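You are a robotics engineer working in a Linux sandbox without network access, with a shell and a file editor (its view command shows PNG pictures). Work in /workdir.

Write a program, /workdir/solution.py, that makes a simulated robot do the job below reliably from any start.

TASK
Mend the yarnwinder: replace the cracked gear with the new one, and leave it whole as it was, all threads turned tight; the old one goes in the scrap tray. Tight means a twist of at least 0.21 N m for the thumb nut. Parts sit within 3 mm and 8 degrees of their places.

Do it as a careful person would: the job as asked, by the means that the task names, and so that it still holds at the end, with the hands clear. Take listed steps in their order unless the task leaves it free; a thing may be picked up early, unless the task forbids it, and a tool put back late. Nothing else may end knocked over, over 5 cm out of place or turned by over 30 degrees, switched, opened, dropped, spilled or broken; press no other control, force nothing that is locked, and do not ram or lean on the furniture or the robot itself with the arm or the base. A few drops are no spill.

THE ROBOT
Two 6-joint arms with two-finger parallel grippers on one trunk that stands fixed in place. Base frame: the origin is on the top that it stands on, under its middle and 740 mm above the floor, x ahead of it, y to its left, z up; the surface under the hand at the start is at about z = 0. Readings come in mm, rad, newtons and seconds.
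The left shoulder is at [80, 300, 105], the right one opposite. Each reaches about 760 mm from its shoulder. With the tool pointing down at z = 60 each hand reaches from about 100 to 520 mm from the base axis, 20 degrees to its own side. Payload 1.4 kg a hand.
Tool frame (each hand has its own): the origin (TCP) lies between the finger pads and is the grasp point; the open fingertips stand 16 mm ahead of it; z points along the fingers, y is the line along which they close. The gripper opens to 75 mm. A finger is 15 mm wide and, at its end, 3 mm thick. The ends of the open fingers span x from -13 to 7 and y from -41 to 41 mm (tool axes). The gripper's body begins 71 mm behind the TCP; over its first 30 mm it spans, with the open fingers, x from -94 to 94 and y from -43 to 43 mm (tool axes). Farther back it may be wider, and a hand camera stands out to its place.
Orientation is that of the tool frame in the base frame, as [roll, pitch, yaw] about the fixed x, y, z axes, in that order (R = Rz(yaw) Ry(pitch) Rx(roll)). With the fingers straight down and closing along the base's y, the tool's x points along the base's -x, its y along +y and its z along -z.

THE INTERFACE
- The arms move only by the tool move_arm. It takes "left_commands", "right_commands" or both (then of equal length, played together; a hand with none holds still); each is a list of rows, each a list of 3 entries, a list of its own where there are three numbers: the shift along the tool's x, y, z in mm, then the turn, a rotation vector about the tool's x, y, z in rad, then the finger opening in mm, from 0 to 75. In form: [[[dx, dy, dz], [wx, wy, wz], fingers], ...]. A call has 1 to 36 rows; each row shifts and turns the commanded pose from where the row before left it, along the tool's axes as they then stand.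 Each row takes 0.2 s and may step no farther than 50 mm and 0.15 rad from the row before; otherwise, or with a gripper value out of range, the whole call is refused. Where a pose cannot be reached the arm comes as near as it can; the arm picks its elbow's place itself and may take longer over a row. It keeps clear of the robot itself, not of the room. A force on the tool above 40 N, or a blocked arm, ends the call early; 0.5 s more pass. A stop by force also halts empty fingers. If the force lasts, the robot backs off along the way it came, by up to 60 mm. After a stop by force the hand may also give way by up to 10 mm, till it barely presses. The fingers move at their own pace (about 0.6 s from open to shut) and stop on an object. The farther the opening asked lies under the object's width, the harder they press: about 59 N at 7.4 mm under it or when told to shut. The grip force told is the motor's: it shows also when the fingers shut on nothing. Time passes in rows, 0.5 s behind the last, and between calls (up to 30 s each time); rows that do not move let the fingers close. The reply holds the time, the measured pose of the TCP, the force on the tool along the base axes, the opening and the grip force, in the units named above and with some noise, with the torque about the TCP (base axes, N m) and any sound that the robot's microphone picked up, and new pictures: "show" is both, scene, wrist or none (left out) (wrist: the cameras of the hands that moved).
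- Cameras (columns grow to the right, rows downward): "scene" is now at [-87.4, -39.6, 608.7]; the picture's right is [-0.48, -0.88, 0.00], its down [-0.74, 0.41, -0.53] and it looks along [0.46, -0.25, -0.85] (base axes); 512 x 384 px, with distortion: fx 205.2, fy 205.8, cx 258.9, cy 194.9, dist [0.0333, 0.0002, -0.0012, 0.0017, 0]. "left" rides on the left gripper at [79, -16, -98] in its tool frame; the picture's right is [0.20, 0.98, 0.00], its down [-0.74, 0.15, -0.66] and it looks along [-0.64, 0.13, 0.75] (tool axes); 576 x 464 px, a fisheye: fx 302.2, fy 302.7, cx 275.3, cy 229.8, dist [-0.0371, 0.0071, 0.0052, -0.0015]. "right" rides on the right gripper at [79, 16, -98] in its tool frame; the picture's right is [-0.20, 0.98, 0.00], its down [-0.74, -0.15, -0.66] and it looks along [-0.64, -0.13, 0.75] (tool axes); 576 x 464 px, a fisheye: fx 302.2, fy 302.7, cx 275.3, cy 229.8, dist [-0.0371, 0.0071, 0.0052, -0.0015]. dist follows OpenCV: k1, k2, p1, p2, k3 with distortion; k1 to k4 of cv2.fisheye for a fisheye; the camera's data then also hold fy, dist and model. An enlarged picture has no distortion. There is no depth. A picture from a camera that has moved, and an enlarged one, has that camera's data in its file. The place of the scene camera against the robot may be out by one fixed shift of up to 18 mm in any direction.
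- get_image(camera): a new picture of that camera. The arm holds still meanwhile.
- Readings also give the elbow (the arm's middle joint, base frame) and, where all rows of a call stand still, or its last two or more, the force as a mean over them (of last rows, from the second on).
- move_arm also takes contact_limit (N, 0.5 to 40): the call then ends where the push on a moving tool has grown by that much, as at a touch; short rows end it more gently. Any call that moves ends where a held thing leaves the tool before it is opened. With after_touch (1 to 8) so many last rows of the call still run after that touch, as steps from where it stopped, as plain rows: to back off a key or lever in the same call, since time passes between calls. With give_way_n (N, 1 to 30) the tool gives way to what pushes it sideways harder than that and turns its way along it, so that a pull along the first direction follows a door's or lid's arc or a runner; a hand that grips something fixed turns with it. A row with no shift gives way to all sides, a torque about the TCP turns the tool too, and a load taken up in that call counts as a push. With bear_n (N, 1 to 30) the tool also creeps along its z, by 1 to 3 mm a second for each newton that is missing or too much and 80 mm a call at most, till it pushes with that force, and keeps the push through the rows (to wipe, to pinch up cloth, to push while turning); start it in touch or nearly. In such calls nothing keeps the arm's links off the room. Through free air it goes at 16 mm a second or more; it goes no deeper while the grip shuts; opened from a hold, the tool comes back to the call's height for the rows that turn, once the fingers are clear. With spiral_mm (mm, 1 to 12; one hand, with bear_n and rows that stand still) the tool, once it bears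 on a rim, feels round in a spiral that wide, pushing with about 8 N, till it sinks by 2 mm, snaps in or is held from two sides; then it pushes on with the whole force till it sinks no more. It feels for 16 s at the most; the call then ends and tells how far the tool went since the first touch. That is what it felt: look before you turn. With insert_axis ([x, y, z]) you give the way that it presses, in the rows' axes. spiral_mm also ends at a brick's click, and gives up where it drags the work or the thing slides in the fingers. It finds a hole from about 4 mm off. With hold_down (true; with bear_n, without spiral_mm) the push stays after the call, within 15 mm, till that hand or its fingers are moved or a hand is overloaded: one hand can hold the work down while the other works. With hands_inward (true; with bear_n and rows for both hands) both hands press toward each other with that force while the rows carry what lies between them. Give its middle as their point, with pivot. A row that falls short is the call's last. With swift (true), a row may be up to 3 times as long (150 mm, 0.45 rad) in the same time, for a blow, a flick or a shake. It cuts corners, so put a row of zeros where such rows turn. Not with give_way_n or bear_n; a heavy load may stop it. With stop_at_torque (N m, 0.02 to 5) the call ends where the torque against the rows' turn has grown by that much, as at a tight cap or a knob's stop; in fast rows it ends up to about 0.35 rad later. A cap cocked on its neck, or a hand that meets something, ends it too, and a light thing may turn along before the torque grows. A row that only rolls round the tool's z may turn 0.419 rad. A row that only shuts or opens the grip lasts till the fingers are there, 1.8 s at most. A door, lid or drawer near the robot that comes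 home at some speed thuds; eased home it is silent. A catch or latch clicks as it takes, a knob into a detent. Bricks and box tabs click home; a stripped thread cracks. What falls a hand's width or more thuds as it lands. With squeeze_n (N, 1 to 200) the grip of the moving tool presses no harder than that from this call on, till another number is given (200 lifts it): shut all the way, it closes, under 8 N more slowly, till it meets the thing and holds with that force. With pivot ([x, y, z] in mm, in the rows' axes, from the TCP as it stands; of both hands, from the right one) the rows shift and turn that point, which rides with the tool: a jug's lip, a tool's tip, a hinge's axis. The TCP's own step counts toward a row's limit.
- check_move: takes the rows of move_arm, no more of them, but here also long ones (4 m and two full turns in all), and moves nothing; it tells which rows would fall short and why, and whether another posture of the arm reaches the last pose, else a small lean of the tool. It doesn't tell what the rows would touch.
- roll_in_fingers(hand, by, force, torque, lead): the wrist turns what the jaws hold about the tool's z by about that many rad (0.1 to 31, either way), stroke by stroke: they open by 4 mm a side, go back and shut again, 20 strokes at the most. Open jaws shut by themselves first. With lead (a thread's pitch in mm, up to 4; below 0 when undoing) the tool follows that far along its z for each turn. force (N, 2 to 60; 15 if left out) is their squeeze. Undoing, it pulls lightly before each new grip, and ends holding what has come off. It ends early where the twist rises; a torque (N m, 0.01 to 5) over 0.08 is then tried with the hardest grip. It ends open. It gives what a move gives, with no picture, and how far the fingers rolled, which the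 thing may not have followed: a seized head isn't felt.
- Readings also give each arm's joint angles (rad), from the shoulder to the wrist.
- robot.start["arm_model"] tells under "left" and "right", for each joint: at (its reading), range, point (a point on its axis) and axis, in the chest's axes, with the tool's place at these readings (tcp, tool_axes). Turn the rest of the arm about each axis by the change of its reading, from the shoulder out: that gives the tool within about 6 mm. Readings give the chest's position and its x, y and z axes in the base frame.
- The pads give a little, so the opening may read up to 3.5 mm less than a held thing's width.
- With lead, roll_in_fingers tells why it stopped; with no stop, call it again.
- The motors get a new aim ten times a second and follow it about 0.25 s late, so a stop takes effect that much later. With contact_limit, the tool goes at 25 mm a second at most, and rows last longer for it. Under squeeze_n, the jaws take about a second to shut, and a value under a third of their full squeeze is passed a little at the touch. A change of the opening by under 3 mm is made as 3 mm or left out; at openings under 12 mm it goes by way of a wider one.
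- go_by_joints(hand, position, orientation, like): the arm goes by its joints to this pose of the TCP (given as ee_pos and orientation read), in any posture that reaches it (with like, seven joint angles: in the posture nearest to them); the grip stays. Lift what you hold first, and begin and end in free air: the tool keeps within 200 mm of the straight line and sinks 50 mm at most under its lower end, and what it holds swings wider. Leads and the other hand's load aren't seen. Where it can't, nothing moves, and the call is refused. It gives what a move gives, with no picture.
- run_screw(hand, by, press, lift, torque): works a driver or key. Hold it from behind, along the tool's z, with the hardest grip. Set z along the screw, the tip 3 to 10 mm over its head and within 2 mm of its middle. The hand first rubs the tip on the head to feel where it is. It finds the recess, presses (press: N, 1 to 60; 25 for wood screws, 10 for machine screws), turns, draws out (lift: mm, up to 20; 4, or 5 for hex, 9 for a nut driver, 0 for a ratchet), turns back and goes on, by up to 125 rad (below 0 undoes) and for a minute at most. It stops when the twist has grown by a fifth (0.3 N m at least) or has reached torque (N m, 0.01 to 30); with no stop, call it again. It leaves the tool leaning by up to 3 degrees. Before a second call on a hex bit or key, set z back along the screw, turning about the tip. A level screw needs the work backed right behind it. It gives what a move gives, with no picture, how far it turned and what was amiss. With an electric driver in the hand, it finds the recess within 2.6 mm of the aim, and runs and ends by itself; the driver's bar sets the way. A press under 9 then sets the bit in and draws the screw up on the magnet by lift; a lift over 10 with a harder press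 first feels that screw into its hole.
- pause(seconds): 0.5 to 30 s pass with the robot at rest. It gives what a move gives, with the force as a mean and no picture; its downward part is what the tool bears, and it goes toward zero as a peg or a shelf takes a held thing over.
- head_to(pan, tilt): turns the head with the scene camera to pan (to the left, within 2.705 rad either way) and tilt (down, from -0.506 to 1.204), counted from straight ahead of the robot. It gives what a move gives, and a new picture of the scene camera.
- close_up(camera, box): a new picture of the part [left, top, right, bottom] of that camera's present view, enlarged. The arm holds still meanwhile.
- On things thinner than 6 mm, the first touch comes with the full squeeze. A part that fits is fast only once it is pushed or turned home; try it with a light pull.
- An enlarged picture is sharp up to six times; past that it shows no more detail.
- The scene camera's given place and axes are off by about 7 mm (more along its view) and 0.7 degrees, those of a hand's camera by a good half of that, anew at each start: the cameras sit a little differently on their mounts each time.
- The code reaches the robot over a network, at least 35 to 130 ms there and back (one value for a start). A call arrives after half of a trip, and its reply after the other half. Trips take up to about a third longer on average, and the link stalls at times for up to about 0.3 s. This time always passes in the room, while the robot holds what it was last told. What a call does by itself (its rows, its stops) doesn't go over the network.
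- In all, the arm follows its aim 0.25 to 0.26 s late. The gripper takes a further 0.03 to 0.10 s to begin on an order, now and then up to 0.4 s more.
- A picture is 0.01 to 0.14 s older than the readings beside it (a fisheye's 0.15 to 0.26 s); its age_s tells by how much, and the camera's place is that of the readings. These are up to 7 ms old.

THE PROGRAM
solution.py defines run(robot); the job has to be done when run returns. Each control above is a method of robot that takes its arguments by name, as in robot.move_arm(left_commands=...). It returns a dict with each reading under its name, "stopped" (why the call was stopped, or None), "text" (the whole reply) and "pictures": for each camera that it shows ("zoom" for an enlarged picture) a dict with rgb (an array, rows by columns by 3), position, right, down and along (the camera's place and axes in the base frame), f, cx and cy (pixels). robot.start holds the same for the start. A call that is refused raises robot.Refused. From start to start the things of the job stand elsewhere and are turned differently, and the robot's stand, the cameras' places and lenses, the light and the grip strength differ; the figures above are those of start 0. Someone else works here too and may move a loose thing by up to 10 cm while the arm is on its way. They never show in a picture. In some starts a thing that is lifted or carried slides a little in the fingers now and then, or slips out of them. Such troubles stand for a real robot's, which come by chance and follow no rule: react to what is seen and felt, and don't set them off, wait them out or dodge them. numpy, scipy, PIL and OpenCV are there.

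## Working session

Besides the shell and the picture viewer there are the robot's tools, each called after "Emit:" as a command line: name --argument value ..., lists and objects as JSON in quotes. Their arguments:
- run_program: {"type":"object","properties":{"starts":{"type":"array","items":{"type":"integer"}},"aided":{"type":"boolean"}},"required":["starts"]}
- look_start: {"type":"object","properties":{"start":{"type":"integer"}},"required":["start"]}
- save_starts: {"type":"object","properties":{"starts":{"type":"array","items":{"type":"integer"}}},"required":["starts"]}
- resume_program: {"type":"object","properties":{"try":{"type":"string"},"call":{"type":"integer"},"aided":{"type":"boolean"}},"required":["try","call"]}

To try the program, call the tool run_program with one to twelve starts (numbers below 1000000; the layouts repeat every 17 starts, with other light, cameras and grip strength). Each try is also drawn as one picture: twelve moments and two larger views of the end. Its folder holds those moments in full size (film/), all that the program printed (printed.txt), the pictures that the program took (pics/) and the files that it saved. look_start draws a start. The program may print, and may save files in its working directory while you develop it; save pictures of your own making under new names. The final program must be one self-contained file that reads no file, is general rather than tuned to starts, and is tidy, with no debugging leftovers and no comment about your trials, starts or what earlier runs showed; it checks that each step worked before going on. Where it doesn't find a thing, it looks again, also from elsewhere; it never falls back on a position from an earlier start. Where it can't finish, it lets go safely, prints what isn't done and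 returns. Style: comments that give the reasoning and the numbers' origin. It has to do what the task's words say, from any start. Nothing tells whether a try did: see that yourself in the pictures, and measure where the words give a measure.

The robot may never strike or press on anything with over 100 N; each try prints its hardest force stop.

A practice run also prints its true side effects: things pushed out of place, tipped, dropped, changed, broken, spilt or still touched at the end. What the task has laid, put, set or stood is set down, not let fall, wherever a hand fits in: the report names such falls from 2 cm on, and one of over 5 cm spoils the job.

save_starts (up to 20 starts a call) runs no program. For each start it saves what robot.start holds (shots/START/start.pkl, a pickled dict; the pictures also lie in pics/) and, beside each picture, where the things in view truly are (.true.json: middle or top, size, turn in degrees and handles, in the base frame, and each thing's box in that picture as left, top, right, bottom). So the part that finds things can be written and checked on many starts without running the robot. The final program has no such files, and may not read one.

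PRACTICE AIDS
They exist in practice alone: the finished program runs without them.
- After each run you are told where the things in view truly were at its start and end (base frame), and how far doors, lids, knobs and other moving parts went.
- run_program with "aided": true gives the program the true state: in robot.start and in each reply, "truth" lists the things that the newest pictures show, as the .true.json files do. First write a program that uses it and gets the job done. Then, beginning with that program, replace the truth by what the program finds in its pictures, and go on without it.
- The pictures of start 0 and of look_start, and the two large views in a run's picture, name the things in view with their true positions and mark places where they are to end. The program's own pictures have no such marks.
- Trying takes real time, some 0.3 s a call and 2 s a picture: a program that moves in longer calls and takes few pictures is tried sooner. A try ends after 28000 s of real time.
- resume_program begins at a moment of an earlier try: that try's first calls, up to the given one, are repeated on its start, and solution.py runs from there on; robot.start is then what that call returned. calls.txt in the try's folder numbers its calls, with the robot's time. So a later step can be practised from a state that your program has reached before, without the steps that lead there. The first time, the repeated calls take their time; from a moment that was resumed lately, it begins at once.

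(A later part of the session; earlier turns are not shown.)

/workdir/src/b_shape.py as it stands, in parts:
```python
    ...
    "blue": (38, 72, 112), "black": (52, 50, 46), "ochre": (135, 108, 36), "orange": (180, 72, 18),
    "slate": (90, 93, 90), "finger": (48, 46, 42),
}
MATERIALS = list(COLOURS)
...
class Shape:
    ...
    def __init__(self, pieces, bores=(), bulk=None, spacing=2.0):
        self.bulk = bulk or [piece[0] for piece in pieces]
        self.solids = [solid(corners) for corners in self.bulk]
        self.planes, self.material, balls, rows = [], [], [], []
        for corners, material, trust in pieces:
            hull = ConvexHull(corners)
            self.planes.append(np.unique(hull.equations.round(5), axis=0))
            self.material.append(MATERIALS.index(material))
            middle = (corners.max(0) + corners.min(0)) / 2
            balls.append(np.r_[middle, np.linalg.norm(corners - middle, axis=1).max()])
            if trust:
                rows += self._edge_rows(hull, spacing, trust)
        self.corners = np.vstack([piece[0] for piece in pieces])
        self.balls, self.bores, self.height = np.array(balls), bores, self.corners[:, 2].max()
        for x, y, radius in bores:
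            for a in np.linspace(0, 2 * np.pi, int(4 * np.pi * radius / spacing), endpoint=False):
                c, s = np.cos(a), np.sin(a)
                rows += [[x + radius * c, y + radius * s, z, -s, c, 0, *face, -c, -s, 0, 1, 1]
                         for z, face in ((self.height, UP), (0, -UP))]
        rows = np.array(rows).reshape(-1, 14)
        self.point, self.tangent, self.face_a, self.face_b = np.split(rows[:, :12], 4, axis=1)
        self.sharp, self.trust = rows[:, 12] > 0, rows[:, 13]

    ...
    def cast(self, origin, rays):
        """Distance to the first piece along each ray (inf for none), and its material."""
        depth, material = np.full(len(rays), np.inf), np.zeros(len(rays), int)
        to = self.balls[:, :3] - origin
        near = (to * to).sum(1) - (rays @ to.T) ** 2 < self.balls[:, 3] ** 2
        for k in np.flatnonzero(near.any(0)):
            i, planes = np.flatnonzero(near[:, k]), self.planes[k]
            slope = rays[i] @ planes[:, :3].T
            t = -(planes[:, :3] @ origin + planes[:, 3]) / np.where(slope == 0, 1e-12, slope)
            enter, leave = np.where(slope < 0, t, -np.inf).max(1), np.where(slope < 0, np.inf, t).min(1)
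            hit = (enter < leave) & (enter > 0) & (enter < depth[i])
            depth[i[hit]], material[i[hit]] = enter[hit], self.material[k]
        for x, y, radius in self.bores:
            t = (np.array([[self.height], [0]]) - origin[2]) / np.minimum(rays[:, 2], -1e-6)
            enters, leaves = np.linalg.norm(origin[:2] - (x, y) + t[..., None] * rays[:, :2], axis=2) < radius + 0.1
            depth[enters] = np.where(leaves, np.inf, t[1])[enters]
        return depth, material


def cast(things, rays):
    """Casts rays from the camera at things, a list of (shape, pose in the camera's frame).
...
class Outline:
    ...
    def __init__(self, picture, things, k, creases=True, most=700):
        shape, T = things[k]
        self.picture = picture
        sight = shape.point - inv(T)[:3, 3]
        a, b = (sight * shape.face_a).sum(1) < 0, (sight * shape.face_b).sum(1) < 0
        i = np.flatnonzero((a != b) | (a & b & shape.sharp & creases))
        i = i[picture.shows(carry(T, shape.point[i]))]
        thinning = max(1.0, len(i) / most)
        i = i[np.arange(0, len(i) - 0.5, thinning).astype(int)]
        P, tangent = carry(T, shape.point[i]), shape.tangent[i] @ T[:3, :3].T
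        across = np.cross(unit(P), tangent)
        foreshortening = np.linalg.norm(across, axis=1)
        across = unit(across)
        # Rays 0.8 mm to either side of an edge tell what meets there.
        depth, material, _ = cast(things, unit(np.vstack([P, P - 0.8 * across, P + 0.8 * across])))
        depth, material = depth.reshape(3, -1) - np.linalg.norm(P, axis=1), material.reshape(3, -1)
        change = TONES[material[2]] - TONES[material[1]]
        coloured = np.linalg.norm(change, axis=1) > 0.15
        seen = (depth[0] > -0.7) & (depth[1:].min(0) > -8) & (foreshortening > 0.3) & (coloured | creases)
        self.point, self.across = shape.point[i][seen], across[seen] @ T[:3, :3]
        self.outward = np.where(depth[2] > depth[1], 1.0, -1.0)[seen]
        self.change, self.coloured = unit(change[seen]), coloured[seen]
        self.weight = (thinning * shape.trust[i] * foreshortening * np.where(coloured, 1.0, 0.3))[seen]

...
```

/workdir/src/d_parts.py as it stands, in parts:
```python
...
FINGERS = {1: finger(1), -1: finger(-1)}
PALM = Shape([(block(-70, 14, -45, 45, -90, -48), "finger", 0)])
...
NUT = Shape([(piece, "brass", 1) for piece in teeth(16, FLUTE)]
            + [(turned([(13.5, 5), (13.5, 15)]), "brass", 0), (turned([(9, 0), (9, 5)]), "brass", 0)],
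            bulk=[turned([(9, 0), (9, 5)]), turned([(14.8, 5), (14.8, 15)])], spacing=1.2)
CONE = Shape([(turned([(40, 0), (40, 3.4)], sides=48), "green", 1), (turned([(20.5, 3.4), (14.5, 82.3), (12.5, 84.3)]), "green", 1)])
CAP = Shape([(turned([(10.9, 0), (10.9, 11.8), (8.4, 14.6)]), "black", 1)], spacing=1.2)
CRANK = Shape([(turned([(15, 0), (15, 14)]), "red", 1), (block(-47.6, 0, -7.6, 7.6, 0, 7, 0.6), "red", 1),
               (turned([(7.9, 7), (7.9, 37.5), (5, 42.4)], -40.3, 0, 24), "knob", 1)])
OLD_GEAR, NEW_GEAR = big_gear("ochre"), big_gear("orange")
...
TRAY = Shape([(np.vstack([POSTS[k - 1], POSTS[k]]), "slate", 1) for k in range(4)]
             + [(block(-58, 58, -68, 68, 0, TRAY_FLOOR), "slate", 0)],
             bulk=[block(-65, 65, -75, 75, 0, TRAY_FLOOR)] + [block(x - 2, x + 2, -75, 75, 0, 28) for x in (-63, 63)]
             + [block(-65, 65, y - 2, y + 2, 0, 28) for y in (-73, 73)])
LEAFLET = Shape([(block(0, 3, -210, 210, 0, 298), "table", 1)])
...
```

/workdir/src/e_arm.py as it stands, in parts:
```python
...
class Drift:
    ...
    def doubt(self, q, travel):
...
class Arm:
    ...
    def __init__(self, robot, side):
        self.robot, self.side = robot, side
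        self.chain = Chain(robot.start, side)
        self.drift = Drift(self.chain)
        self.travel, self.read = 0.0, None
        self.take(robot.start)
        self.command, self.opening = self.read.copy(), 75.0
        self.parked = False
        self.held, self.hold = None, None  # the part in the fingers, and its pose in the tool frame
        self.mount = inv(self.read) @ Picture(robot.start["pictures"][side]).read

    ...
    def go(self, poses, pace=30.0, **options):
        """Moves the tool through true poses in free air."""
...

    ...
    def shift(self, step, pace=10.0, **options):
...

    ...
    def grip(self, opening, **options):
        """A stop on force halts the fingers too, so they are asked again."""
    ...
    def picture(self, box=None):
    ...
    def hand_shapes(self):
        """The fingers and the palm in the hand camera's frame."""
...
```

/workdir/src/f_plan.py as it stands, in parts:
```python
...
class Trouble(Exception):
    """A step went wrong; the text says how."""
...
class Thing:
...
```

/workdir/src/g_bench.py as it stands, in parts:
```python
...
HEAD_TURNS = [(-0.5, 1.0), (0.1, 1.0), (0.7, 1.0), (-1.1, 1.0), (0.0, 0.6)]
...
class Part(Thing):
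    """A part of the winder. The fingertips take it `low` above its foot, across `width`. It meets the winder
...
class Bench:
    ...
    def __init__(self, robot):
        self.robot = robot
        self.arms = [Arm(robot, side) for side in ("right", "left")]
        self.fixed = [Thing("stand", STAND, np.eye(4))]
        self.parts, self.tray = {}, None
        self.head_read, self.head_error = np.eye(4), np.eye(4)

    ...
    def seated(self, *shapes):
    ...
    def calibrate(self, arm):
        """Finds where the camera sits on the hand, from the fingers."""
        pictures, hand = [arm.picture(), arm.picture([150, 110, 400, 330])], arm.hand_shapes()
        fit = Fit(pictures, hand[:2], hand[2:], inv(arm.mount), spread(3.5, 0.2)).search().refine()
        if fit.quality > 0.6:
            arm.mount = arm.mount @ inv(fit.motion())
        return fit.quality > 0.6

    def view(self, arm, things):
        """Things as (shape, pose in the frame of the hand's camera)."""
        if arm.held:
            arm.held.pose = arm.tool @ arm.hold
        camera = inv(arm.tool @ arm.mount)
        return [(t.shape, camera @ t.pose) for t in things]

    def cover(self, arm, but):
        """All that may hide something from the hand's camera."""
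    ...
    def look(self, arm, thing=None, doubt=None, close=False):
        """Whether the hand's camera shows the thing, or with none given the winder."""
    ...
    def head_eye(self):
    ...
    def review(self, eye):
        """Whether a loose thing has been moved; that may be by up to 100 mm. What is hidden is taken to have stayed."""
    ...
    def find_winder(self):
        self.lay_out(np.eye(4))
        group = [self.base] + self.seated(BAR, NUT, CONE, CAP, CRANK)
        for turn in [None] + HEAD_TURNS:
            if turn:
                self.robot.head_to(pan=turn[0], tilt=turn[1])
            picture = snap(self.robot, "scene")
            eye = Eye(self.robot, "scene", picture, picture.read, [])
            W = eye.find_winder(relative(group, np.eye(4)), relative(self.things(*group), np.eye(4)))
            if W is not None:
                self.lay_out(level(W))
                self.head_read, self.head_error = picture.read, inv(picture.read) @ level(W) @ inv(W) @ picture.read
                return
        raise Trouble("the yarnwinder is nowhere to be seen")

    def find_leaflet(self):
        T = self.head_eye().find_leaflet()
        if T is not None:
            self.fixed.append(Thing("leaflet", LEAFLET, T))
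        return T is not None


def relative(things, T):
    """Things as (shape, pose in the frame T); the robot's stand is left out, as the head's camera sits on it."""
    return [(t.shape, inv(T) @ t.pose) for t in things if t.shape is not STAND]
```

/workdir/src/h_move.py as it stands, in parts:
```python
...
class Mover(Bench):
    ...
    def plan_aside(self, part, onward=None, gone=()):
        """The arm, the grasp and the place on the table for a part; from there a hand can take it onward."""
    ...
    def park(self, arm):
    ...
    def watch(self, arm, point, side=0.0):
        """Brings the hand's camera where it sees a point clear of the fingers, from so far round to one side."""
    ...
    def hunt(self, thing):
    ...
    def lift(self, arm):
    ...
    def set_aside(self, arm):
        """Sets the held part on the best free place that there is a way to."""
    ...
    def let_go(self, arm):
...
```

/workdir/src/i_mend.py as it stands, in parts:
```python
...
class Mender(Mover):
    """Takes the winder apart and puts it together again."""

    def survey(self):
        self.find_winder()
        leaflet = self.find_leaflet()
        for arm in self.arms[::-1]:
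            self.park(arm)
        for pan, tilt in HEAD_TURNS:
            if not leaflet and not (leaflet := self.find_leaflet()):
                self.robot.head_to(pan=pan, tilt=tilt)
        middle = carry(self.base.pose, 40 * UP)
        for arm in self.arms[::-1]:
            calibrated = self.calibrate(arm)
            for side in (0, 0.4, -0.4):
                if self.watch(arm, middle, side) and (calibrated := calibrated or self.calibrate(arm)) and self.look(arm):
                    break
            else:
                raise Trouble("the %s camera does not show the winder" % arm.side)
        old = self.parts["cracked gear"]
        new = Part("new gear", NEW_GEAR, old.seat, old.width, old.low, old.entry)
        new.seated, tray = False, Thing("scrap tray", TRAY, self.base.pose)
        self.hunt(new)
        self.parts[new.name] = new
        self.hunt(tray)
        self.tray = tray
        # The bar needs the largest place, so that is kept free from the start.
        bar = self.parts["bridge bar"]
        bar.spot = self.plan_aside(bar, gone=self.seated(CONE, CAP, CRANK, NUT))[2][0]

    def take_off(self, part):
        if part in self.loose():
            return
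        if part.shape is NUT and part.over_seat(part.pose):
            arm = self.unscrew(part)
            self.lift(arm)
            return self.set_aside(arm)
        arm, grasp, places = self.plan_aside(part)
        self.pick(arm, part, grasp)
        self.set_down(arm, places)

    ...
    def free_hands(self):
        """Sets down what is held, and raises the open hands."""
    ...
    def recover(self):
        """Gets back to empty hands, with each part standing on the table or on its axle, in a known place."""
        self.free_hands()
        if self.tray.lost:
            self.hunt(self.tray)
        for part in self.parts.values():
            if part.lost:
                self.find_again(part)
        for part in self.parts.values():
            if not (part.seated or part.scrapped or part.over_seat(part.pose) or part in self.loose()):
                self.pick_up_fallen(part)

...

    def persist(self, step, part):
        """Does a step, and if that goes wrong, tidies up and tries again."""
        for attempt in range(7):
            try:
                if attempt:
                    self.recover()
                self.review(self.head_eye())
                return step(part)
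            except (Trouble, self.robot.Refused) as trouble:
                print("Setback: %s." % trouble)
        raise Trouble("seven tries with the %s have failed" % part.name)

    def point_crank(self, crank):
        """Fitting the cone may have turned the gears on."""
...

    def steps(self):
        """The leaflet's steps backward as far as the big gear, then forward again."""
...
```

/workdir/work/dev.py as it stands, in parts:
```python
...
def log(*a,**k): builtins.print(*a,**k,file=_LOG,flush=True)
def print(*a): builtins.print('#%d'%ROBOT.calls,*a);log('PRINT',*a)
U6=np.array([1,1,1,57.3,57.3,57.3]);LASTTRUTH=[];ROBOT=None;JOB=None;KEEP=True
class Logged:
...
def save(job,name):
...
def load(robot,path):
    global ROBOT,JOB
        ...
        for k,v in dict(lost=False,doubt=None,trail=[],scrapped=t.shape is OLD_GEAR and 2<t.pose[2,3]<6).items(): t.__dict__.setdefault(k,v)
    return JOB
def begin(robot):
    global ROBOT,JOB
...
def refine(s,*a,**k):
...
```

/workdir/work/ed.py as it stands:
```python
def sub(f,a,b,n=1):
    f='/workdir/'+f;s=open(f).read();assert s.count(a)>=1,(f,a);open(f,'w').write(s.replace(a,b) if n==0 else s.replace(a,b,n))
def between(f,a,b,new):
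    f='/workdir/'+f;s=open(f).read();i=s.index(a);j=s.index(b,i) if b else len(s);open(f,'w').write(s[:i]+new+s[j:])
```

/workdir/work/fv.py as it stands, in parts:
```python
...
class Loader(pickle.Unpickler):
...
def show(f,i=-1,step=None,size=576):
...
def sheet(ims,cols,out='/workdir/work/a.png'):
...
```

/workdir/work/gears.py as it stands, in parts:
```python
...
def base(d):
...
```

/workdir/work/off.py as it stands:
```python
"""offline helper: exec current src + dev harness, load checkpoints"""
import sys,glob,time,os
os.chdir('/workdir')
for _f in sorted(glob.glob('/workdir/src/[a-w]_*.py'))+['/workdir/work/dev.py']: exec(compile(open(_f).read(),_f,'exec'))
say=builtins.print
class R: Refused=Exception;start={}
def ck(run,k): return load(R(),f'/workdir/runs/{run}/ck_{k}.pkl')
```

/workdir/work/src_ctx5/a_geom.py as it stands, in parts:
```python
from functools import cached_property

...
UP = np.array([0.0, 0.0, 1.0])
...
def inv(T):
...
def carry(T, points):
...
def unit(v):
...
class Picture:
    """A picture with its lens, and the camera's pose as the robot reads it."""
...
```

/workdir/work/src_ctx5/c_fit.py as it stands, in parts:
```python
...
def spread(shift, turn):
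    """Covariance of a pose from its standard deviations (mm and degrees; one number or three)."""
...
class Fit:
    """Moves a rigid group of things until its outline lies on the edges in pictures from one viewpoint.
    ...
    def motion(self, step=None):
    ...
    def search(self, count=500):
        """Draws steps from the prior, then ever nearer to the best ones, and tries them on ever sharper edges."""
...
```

View /workdir/work/a.png

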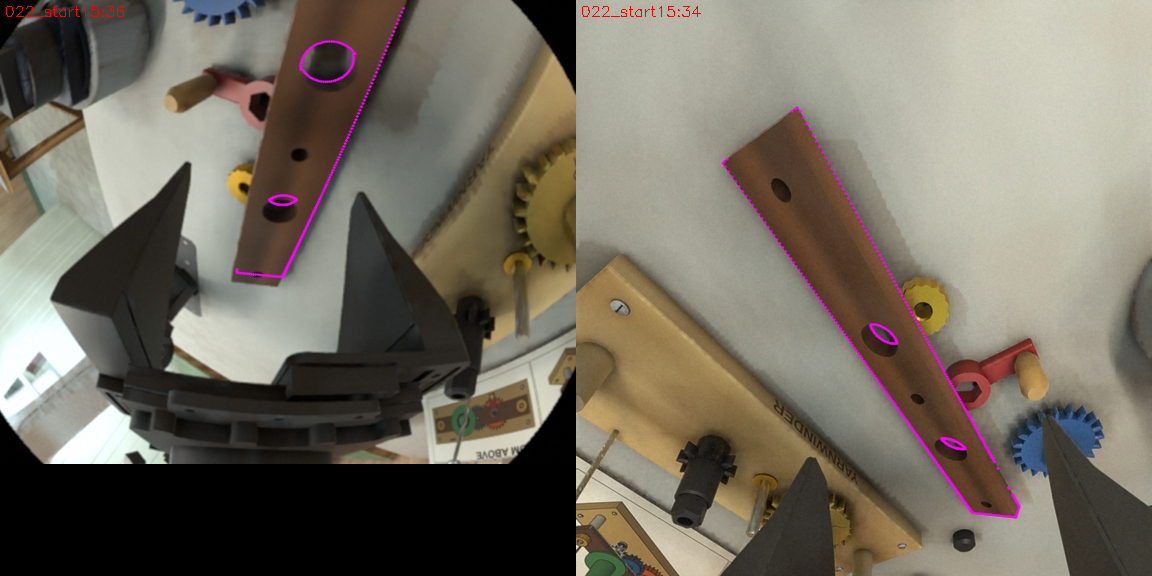

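```bash
cd /workdir && cat work/fv.py && cat > /tmp/e.py <<'EOF'
exec(open('/workdir/work/ed.py').read())
sub('src/b_shape.py','''        depth, material, _ = cast(things, unit(np.vstack([P, P - 0.8 * across, P + 0.8 * across])))
        depth, material = depth.reshape(3, -1) - np.linalg.norm(P, axis=1), material.reshape(3, -1)
''','''        rays = unit(np.vstack([P, P - 0.8 * across, P + 0.8 * across]))
        depth, material, owner = (found.reshape(3, -1) for found in cast(things, rays))
        depth -= np.linalg.norm(P, axis=1)
''')
sub('src/b_shape.py','''        seen = (depth[0] > -0.7) & (depth[1:].min(0) > -8) & (foreshortening > 0.3) & (coloured | creases)
''','''        seen = (depth[0] > -0.7) & ((depth > -8) | (owner == k)).all(0) & (foreshortening > 0.3) & (coloured | creases)
''')
sub('src/b_shape.py','''                rows += [[x + radius * c, y + radius * s, z, -s, c, 0, *face, -c, -s, 0, 1, 1]
                         for z, face in ((self.height, UP), (0, -UP))]''','''                rows += [[x + radius * c, y + radius * s, z, -s, c, 0, *UP, *-UP, 1, 0.5] for z in (0, self.height)]''')
sub('src/b_shape.py','''            depth[enters] = np.where(leaves, np.inf, t[1])[enters]
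''','''            depth[enters], material[enters] = np.where(leaves, np.inf, t[1])[enters], MATERIALS.index("bore")
''')
sub('src/b_shape.py','"finger": (48, 46, 42),','"finger": (48, 46, 42), "bore": (60, 44, 32),')
EOF
python3 /tmp/e.py; cat > work/t11.py <<'EOF'
exec(open('/workdir/work/off.py').read())
sys.path.insert(0,'/workdir/work')
def ldfit(path):
    d=Loader(open(path,'rb')).load()
    pics=[Picture({**p,'rgb':cv2.imdecode(p['rgb'],1)}) for p in d['pics']]
    oth=d['others']+list(zip([FINGERS[1],FINGERS[-1],PALM],d['fingers'][-3:])) if d['fingers'] and len(d['fingers'])==3 else d['others']
    return Fit(pics,d['group'],oth,d['about'],d['doubt']),d
KEEP=False
for run in sys.argv[1:]:
  for l in open(f'runs/{run}/log.txt'):
    w=l.split()
    if len(w)>2 and w[0].startswith('fit') and w[1]=='BAR' and os.path.exists(p:=f'runs/{run}/fit_{int(w[0][3:]):04d}.pkl'):
        f,d=ldfit(p)
        if f.doubt[0,0]>30 and f.doubt[3,3]>0.005: continue
        f.search().refine();say(run[:3],w[0],w[2],w[3],(d['step']*U6).round(1),'-> q%.2f len%d'%(f.quality,f.length),(f.step*U6).round(1),'sd',np.sqrt(np.diag(np.linalg.inv(f.information+np.linalg.inv(f.doubt))))[:3].round(2))
EOF
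python3 work/t11.py 022_start15 019_start3 019_start8 019_start11| sed -E 's/ +/ /g' | head -24
```

```text
"""fv.py OUT run:fit run:fit ... : draws saved fits (last picture of each; add w for the wide one)"""
from vis import *
class Loader(pickle.Unpickler):
    def persistent_load(s,n): return globals()[n]
def ldfit(run,k):
    d=Loader(open(f'/workdir/runs/{run}/fit_{int(k):04d}.pkl','rb')).load()
    pics=[Picture({**p,'rgb':cv2.imdecode(p['rgb'],1)}) for p in d['pics']]
    fing=[(FINGERS[s],T) for s,T in zip((1,-1),d['fingers'])]
    f=Fit(pics,d['group'] or fing,d['others']+(fing if d['group'] else []),d['about'],d['doubt']);f.step=d['step'];return f
def show(f,i=-1,step=None,size=576):
    m=f.motion(step);im=draw(f.pictures[i],[(s,m@T) for s,T in f.group]+f.others,1.0,creases=f.creases,which=range(len(f.group)))
    out=np.zeros((576,576,3),np.uint8);out[:im.shape[0],:im.shape[1]]=im;return cv2.resize(out,(size,size),interpolation=cv2.INTER_AREA)
def sheet(ims,cols,out='/workdir/work/a.png'):
    ims=list(ims)
    while len(ims)%cols: ims.append(ims[0]*0)
    cv2.imwrite(out,np.vstack([np.hstack(ims[i:i+cols]) for i in range(0,len(ims),cols)]))
if __name__=='__main__':
    ims=[]
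    for a in sys.argv[1:]:
        r,k=a.split(':');im=show(ldfit(r,k.rstrip('w')),0 if k.endswith('w') else -1);cv2.putText(im,a,(4,16),0,0.5,(0,0,255),1);ims.append(im)
    sheet(ims,min(3,len(ims)))
022 fit19 q0.74 len226 [ 0.3 0.4 -0.2 0.2 0.2 -0.1] -> q0.81 len253 [ 0.3 0.5 -0.6 0.1 0.1 -0.1] sd [0.11 0.27 0.41]
022 fit21 q0.77 len373 [ 0.2 -1.3 -0.2 -0. -0.1 0. ] -> q0.83 len416 [ 0.2 -1.3 -0.4 -0.2 -0.1 -0. ] sd [0.07 0.15 0.2 ]
022 fit23 q0.91 len369 [-1. 0.1 0.3 -0.2 -0.3 0.1] -> q0.88 len392 [-1. 0.1 0.5 -0.2 -0.4 0.1] sd [0.11 0.05 0.19]
022 fit34 q0.90 len589 [-0.9 -1.2 1.3 -0.1 0.3 -0.1] -> q0.94 len723 [-0.6 -1.1 1. 0. 0.4 0. ] sd [0.21 0.12 0.2 ]
022 fit36 q0.42 len92 [ 0.6 -0.1 -1.6 3.2 1.5 1.2] -> q0.66 len198 [ 0.9 -2.2 -2.3 -1.1 -2.1 -0.4] sd [0.14 0.31 0.43]
022 fit47 q0.88 len577 [-1. -1.1 1.6 -0.2 0.7 -0.1] -> q0.95 len724 [-0.6 -0.9 1.2 -0.1 0.8 -0. ] sd [0.21 0.13 0.21]
022 fit49 q0.55 len109 [-0.1 -1.4 0.1 0.1 0.8 -0.1] -> q0.68 len194 [ 0.7 -2.4 -1.9 -0.9 -0.7 -0.3] sd [0.14 0.31 0.42]
022 fit60 q0.90 len588 [-0.9 -1.2 1.3 -0.1 0.2 -0.1] -> q0.95 len726 [-0.4 -1. 0.8 -0. 0.4 0.1] sd [0.21 0.12 0.21]
022 fit62 q0.50 len97 [ 0.5 0.3 -1. 3.3 1.4 1. ] -> q0.63 len185 [ 1. -2.1 -2.5 -1.2 -1.1 -0.5] sd [0.13 0.31 0.42]
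022 fit73 q0.90 len592 [-1. -1.2 1.6 -0.1 0.7 -0. ] -> q0.96 len732 [-0.7 -1. 1.2 -0. 0.9 0.1] sd [0.21 0.12 0.2 ]
022 fit75 q0.50 len98 [-0.5 -0.8 1.1 0.3 1.1 -0.3] -> q0.63 len185 [ 0.7 -2.3 -2. -1.2 -1.6 -0.5] sd [0.14 0.32 0.43]
019 fit151 q0.58 len354 [ 1. 5.3 0.4 -0. 1.7 -0.3] -> q0.50 len338 [ 1.7 5.4 -0.7 -0.8 2.5 -0.7] sd [0.64 0.27 0.92]
019 fit152 q0.57 len364 [ 1.7 -1.1 -0.2 -0.3 -0.4 -0.4] -> q0.53 len356 [ 1.6 -1.3 -0.2 -0. -0.2 -0.2] sd [0.66 0.24 0.95]
019 fit165 q0.59 len369 [ 1.5 -1.2 0. -0.4 -0.5 -0.6] -> q0.56 len370 [ 2.1 -1. -0.9 1.1 -0.5 0.7] sd [0.63 0.23 0.91]
019 fit166 q0.60 len362 [ 1. 5.3 0.4 -0. 1.7 -0.2] -> q0.52 len359 [ 0.6 4.7 0.8 -2.4 2.4 -1.9] sd [0.63 0.26 0.91]
```

```bash
cd /workdir && grep -l "fit151 BAR q0.58" runs/019*/log.txt; head -12 work/vis.py; cat > work/t12.py <<'EOF'
import sys;sys.path.insert(0,'/workdir/work')
from fv import *
ims=[]
for a in sys.argv[1:]:
    r,k=a.split(':');f=ldfit(r,k.rstrip('w'));f.step=np.zeros(6);f.search().refine();im=show(f,0 if k.endswith('w') else -1);cv2.putText(im,a+' q%.2f'%f.quality,(4,16),0,0.5,(0,0,255),1);ims.append(im)
sheet(ims,min(3,len(ims)))
EOF
r=$(grep -l "fit151 BAR q0.58" runs/019*/log.txt | cut -d/ -f2); grep -B3 -A3 "fit151 " runs/$r/log.txt | cut -c1-140; python3 work/t12.py 022_start15:36 $r:151
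```

```text
runs/019_start11/log.txt
import sys,pickle,json,glob
sys.path.insert(0,'/workdir/work')
for _f in sorted(glob.glob('/workdir/src/[a-w]_*.py')): exec(compile(open(_f).read(),_f,'exec'))
from mont import mont
np.set_printoptions(precision=2,suppress=True,linewidth=170)
def loadpic(f):
    f=f[:-4] if f.endswith('.png') else f
    j=json.load(open(f+'.json'));j['rgb']=cv2.imread(f+'.png')[:,:,::-1];return Picture(j)
def draw(pic,things,scale=1.5,creases=True,which=None,crop=None):
    im=cv2.resize(pic.rgb[:,:,::-1].astype(np.uint8),None,fx=scale,fy=scale,interpolation=cv2.INTER_CUBIC)
    for k in (range(len(things)) if which is None else which):
        o=Outline(pic,things,k,creases,most=5000)
   lift       #352 t658 r [216.6 -96.5 120.6] yaw 70 lean 10 r-c [ 1.4  1.6 -2.3 -0.1  0.1 -0.1] F [ 0.  0. -3.] Mz 0.04 w 18.8
   travel     #353 t664 r [ 221.1 -313.5   79.9] yaw 65 lean 11 r-c [-0.9  0.1 -0.1 -0.2  0.  -0.2] F [1. 1. 2.] Mz 0.0 w 18.8
      fit150 CAP q0.51 len33 [-14.7   4.7  -0.   -0.   -0.   -4.2]
      fit151 BAR q0.58 len354 [ 1.   5.3  0.4 -0.   1.7 -0.3]
      fit152 BAR q0.57 len364 [ 1.7 -1.1 -0.2 -0.3 -0.4 -0.4]
      fit153 BAR q0.98 len401 [ 1.8  5.5  0.1 -0.3 -0.2 -0.5]
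      fit154 BASE q0.85 len132 [-1.2 -0.1  2.1 -0.3 -0.2  0.1]
```

View /workdir/work/a.png

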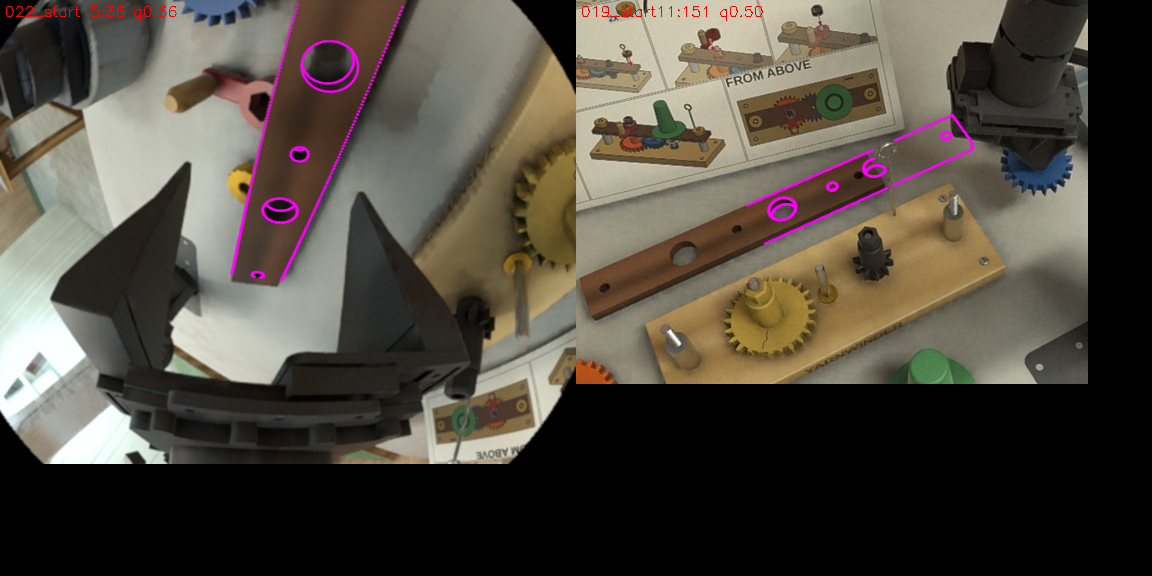

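```bash
cd /workdir && cat > /tmp/e.py <<'EOF'
exec(open('/workdir/work/ed.py').read())
between('src/i_mend.py','    def survey(self):','    def take_off(','''    def survey(self):
        """Finds all things, and sets the hands' cameras right. What an earlier go has found is kept."""
        if not self.parts:
            self.find_winder()
        self.find_leaflet()
        for arm in self.arms[::-1]:
            self.park(arm)
        for pan, tilt in HEAD_TURNS:
            if not self.find_leaflet():
                self.robot.head_to(pan=pan, tilt=tilt)
        middle = carry(self.base.pose, 40 * UP)
        for arm in self.arms[::-1]:
            self.calibrate(arm)
            if not any(self.watch(arm, middle, side) and self.calibrate(arm) and self.look(arm) for side in (0, 0.4, -0.4)):
                raise Trouble("the %s camera does not show the winder" % arm.side)
        old = self.parts["cracked gear"]
        new, tray = Part("new gear", NEW_GEAR, old.seat, old.width, old.low, old.entry), Thing("scrap tray", TRAY, self.base.pose)
        new.seated = False
        if new.name not in self.parts:
            self.hunt(new)
            self.parts[new.name] = new
        self.hunt(tray)
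        self.tray = tray
        # The bar needs the largest place, so that is kept free from the start.
        bar = self.parts["bridge bar"]
        bar.spot = self.plan_aside(bar, gone=self.seated(CONE, CAP, CRANK, NUT))[2][0]

''')
sub('src/g_bench.py','''        pictures, hand = [arm.picture(), arm.picture([150, 110, 400, 330])], arm.hand_shapes()
        fit = Fit(pictures, hand[:2], hand[2:], inv(arm.mount), spread(3.5, 0.2)).search().refine()
        if fit.quality > 0.6:
            arm.mount = arm.mount @ inv(fit.motion())
        return fit.quality > 0.6
''','''        if not arm.calibrated:
            pictures, hand = [arm.picture(), arm.picture([150, 110, 400, 330])], arm.hand_shapes()
            fit = Fit(pictures, hand[:2], hand[2:], inv(arm.mount), spread(3.5, 0.2)).search().refine()
            if fit.quality > 0.6:
                arm.mount, arm.calibrated = arm.mount @ inv(fit.motion()), True
        return arm.calibrated
''')
sub('src/e_arm.py','        self.parked = False\n','        self.parked = self.calibrated = False\n')
between('src/g_bench.py','    def find_leaflet(self):','\n\ndef relative','''    def find_leaflet(self):
        if not self.leaflet and (T := self.head_eye().find_leaflet()) is not None:
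            self.leaflet = Thing("leaflet", LEAFLET, T)
            self.fixed.append(self.leaflet)
        return bool(self.leaflet)
''')
sub('src/g_bench.py','self.parts, self.tray = {}, None','self.parts, self.tray, self.leaflet = {}, None, None')
sub('src/g_bench.py','''        raise Trouble("the yarnwinder is nowhere to be seen")''','''        self.parts.clear()
        raise Trouble("the yarnwinder is nowhere to be seen")''')
sub('src/i_mend.py','        if self.tray.lost:','        if self.tray and self.tray.lost:')
between('src/i_mend.py','    def persist(','    def point_crank(','''    def persist(self, step, *parts):
        """Does a step, and if that goes wrong, tidies up and tries again."""
        for attempt in range(7):
            try:
                if attempt and self.parts:
                    self.recover()
                if self.tray:
                    self.review(self.head_eye())
                return step(*parts)
            except (Trouble, self.robot.Refused) as trouble:
                print("Setback: %s." % trouble)
        raise Trouble("a step has failed seven times")

''')
open('/workdir/src/i_mend.py','a').write('''
    def leave(self):
        """Ends with both hands empty and out of the way, as far as that can be done."""
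        for arm in self.arms:
            with suppress(Trouble, self.robot.Refused):
                if arm.held:
                    self.set_aside(arm)
            with suppress(Trouble, self.robot.Refused):
                if arm.held:
                    # Wherever it is, the part is lowered till it touches before it is let go.
                    arm.shift([0, 0, -(arm.tool @ arm.hold)[2, 3] - 10], 4, contact_limit=5)
                    self.let_go(arm)
        with suppress(Trouble, self.robot.Refused):
            self.free_hands()
            for arm in self.arms:
                if not arm.parked:
                    self.park(arm)


def run(robot):
    job, to_do = Mender(robot), []
    try:
        job.persist(job.survey)
        to_do = job.steps()
        while to_do:
            job.persist(*to_do[0][1:])
            del to_do[0]
        print("The yarnwinder is mended.")
    except Trouble as trouble:
        print("Giving up, as %s. Not done: %s." % (trouble, "; ".join(step[0] for step in to_do) or "everything"))
    finally:
        job.leave()
''')
sub('src/a_geom.py','from functools import','from contextlib import suppress\nfrom functools import')
sub('src/i_mend.py','''            if arm.held:
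                self.lift(arm)
                self.set_aside(arm)
            if not arm.parked:
                arm.grip(min(75, max(arm.opening, arm.width + 12)))
''','''            if arm.held:
                self.lift(arm)
                self.set_aside(arm)
            if not arm.parked:
                arm.grip(min(75, max(arm.opening, arm.width + 12)))
''')
sub('work/dev.py',"    return JOB\ndef begin","    JOB.__dict__.setdefault('leaflet',JOB.fixed[-1])\n    return JOB\ndef begin")
EOF
python3 /tmp/e.py; cat > work/ex7.py <<'EOF'
_persist=Mender.persist;NSTEP=[0]
def persist(s,step,*parts):
    log('=====',NSTEP[0],step.__name__,*[p.name for p in parts]);_persist(s,step,*parts);save(s,'%02d'%NSTEP[0]);NSTEP[0]+=1
Mender.persist=persist
_run=run
@guarded
def run(robot):
    global ROBOT,JOB
    ROBOT=Logged(robot);init=Mender.__init__
    def remember(s,r):
        global JOB
        JOB=s;init(s,r)
    Mender.__init__=remember
    _run(ROBOT);save(JOB,'end')
EOF
work/build.sh work/dev.py work/ex7.py
```

```text
(no output)
```

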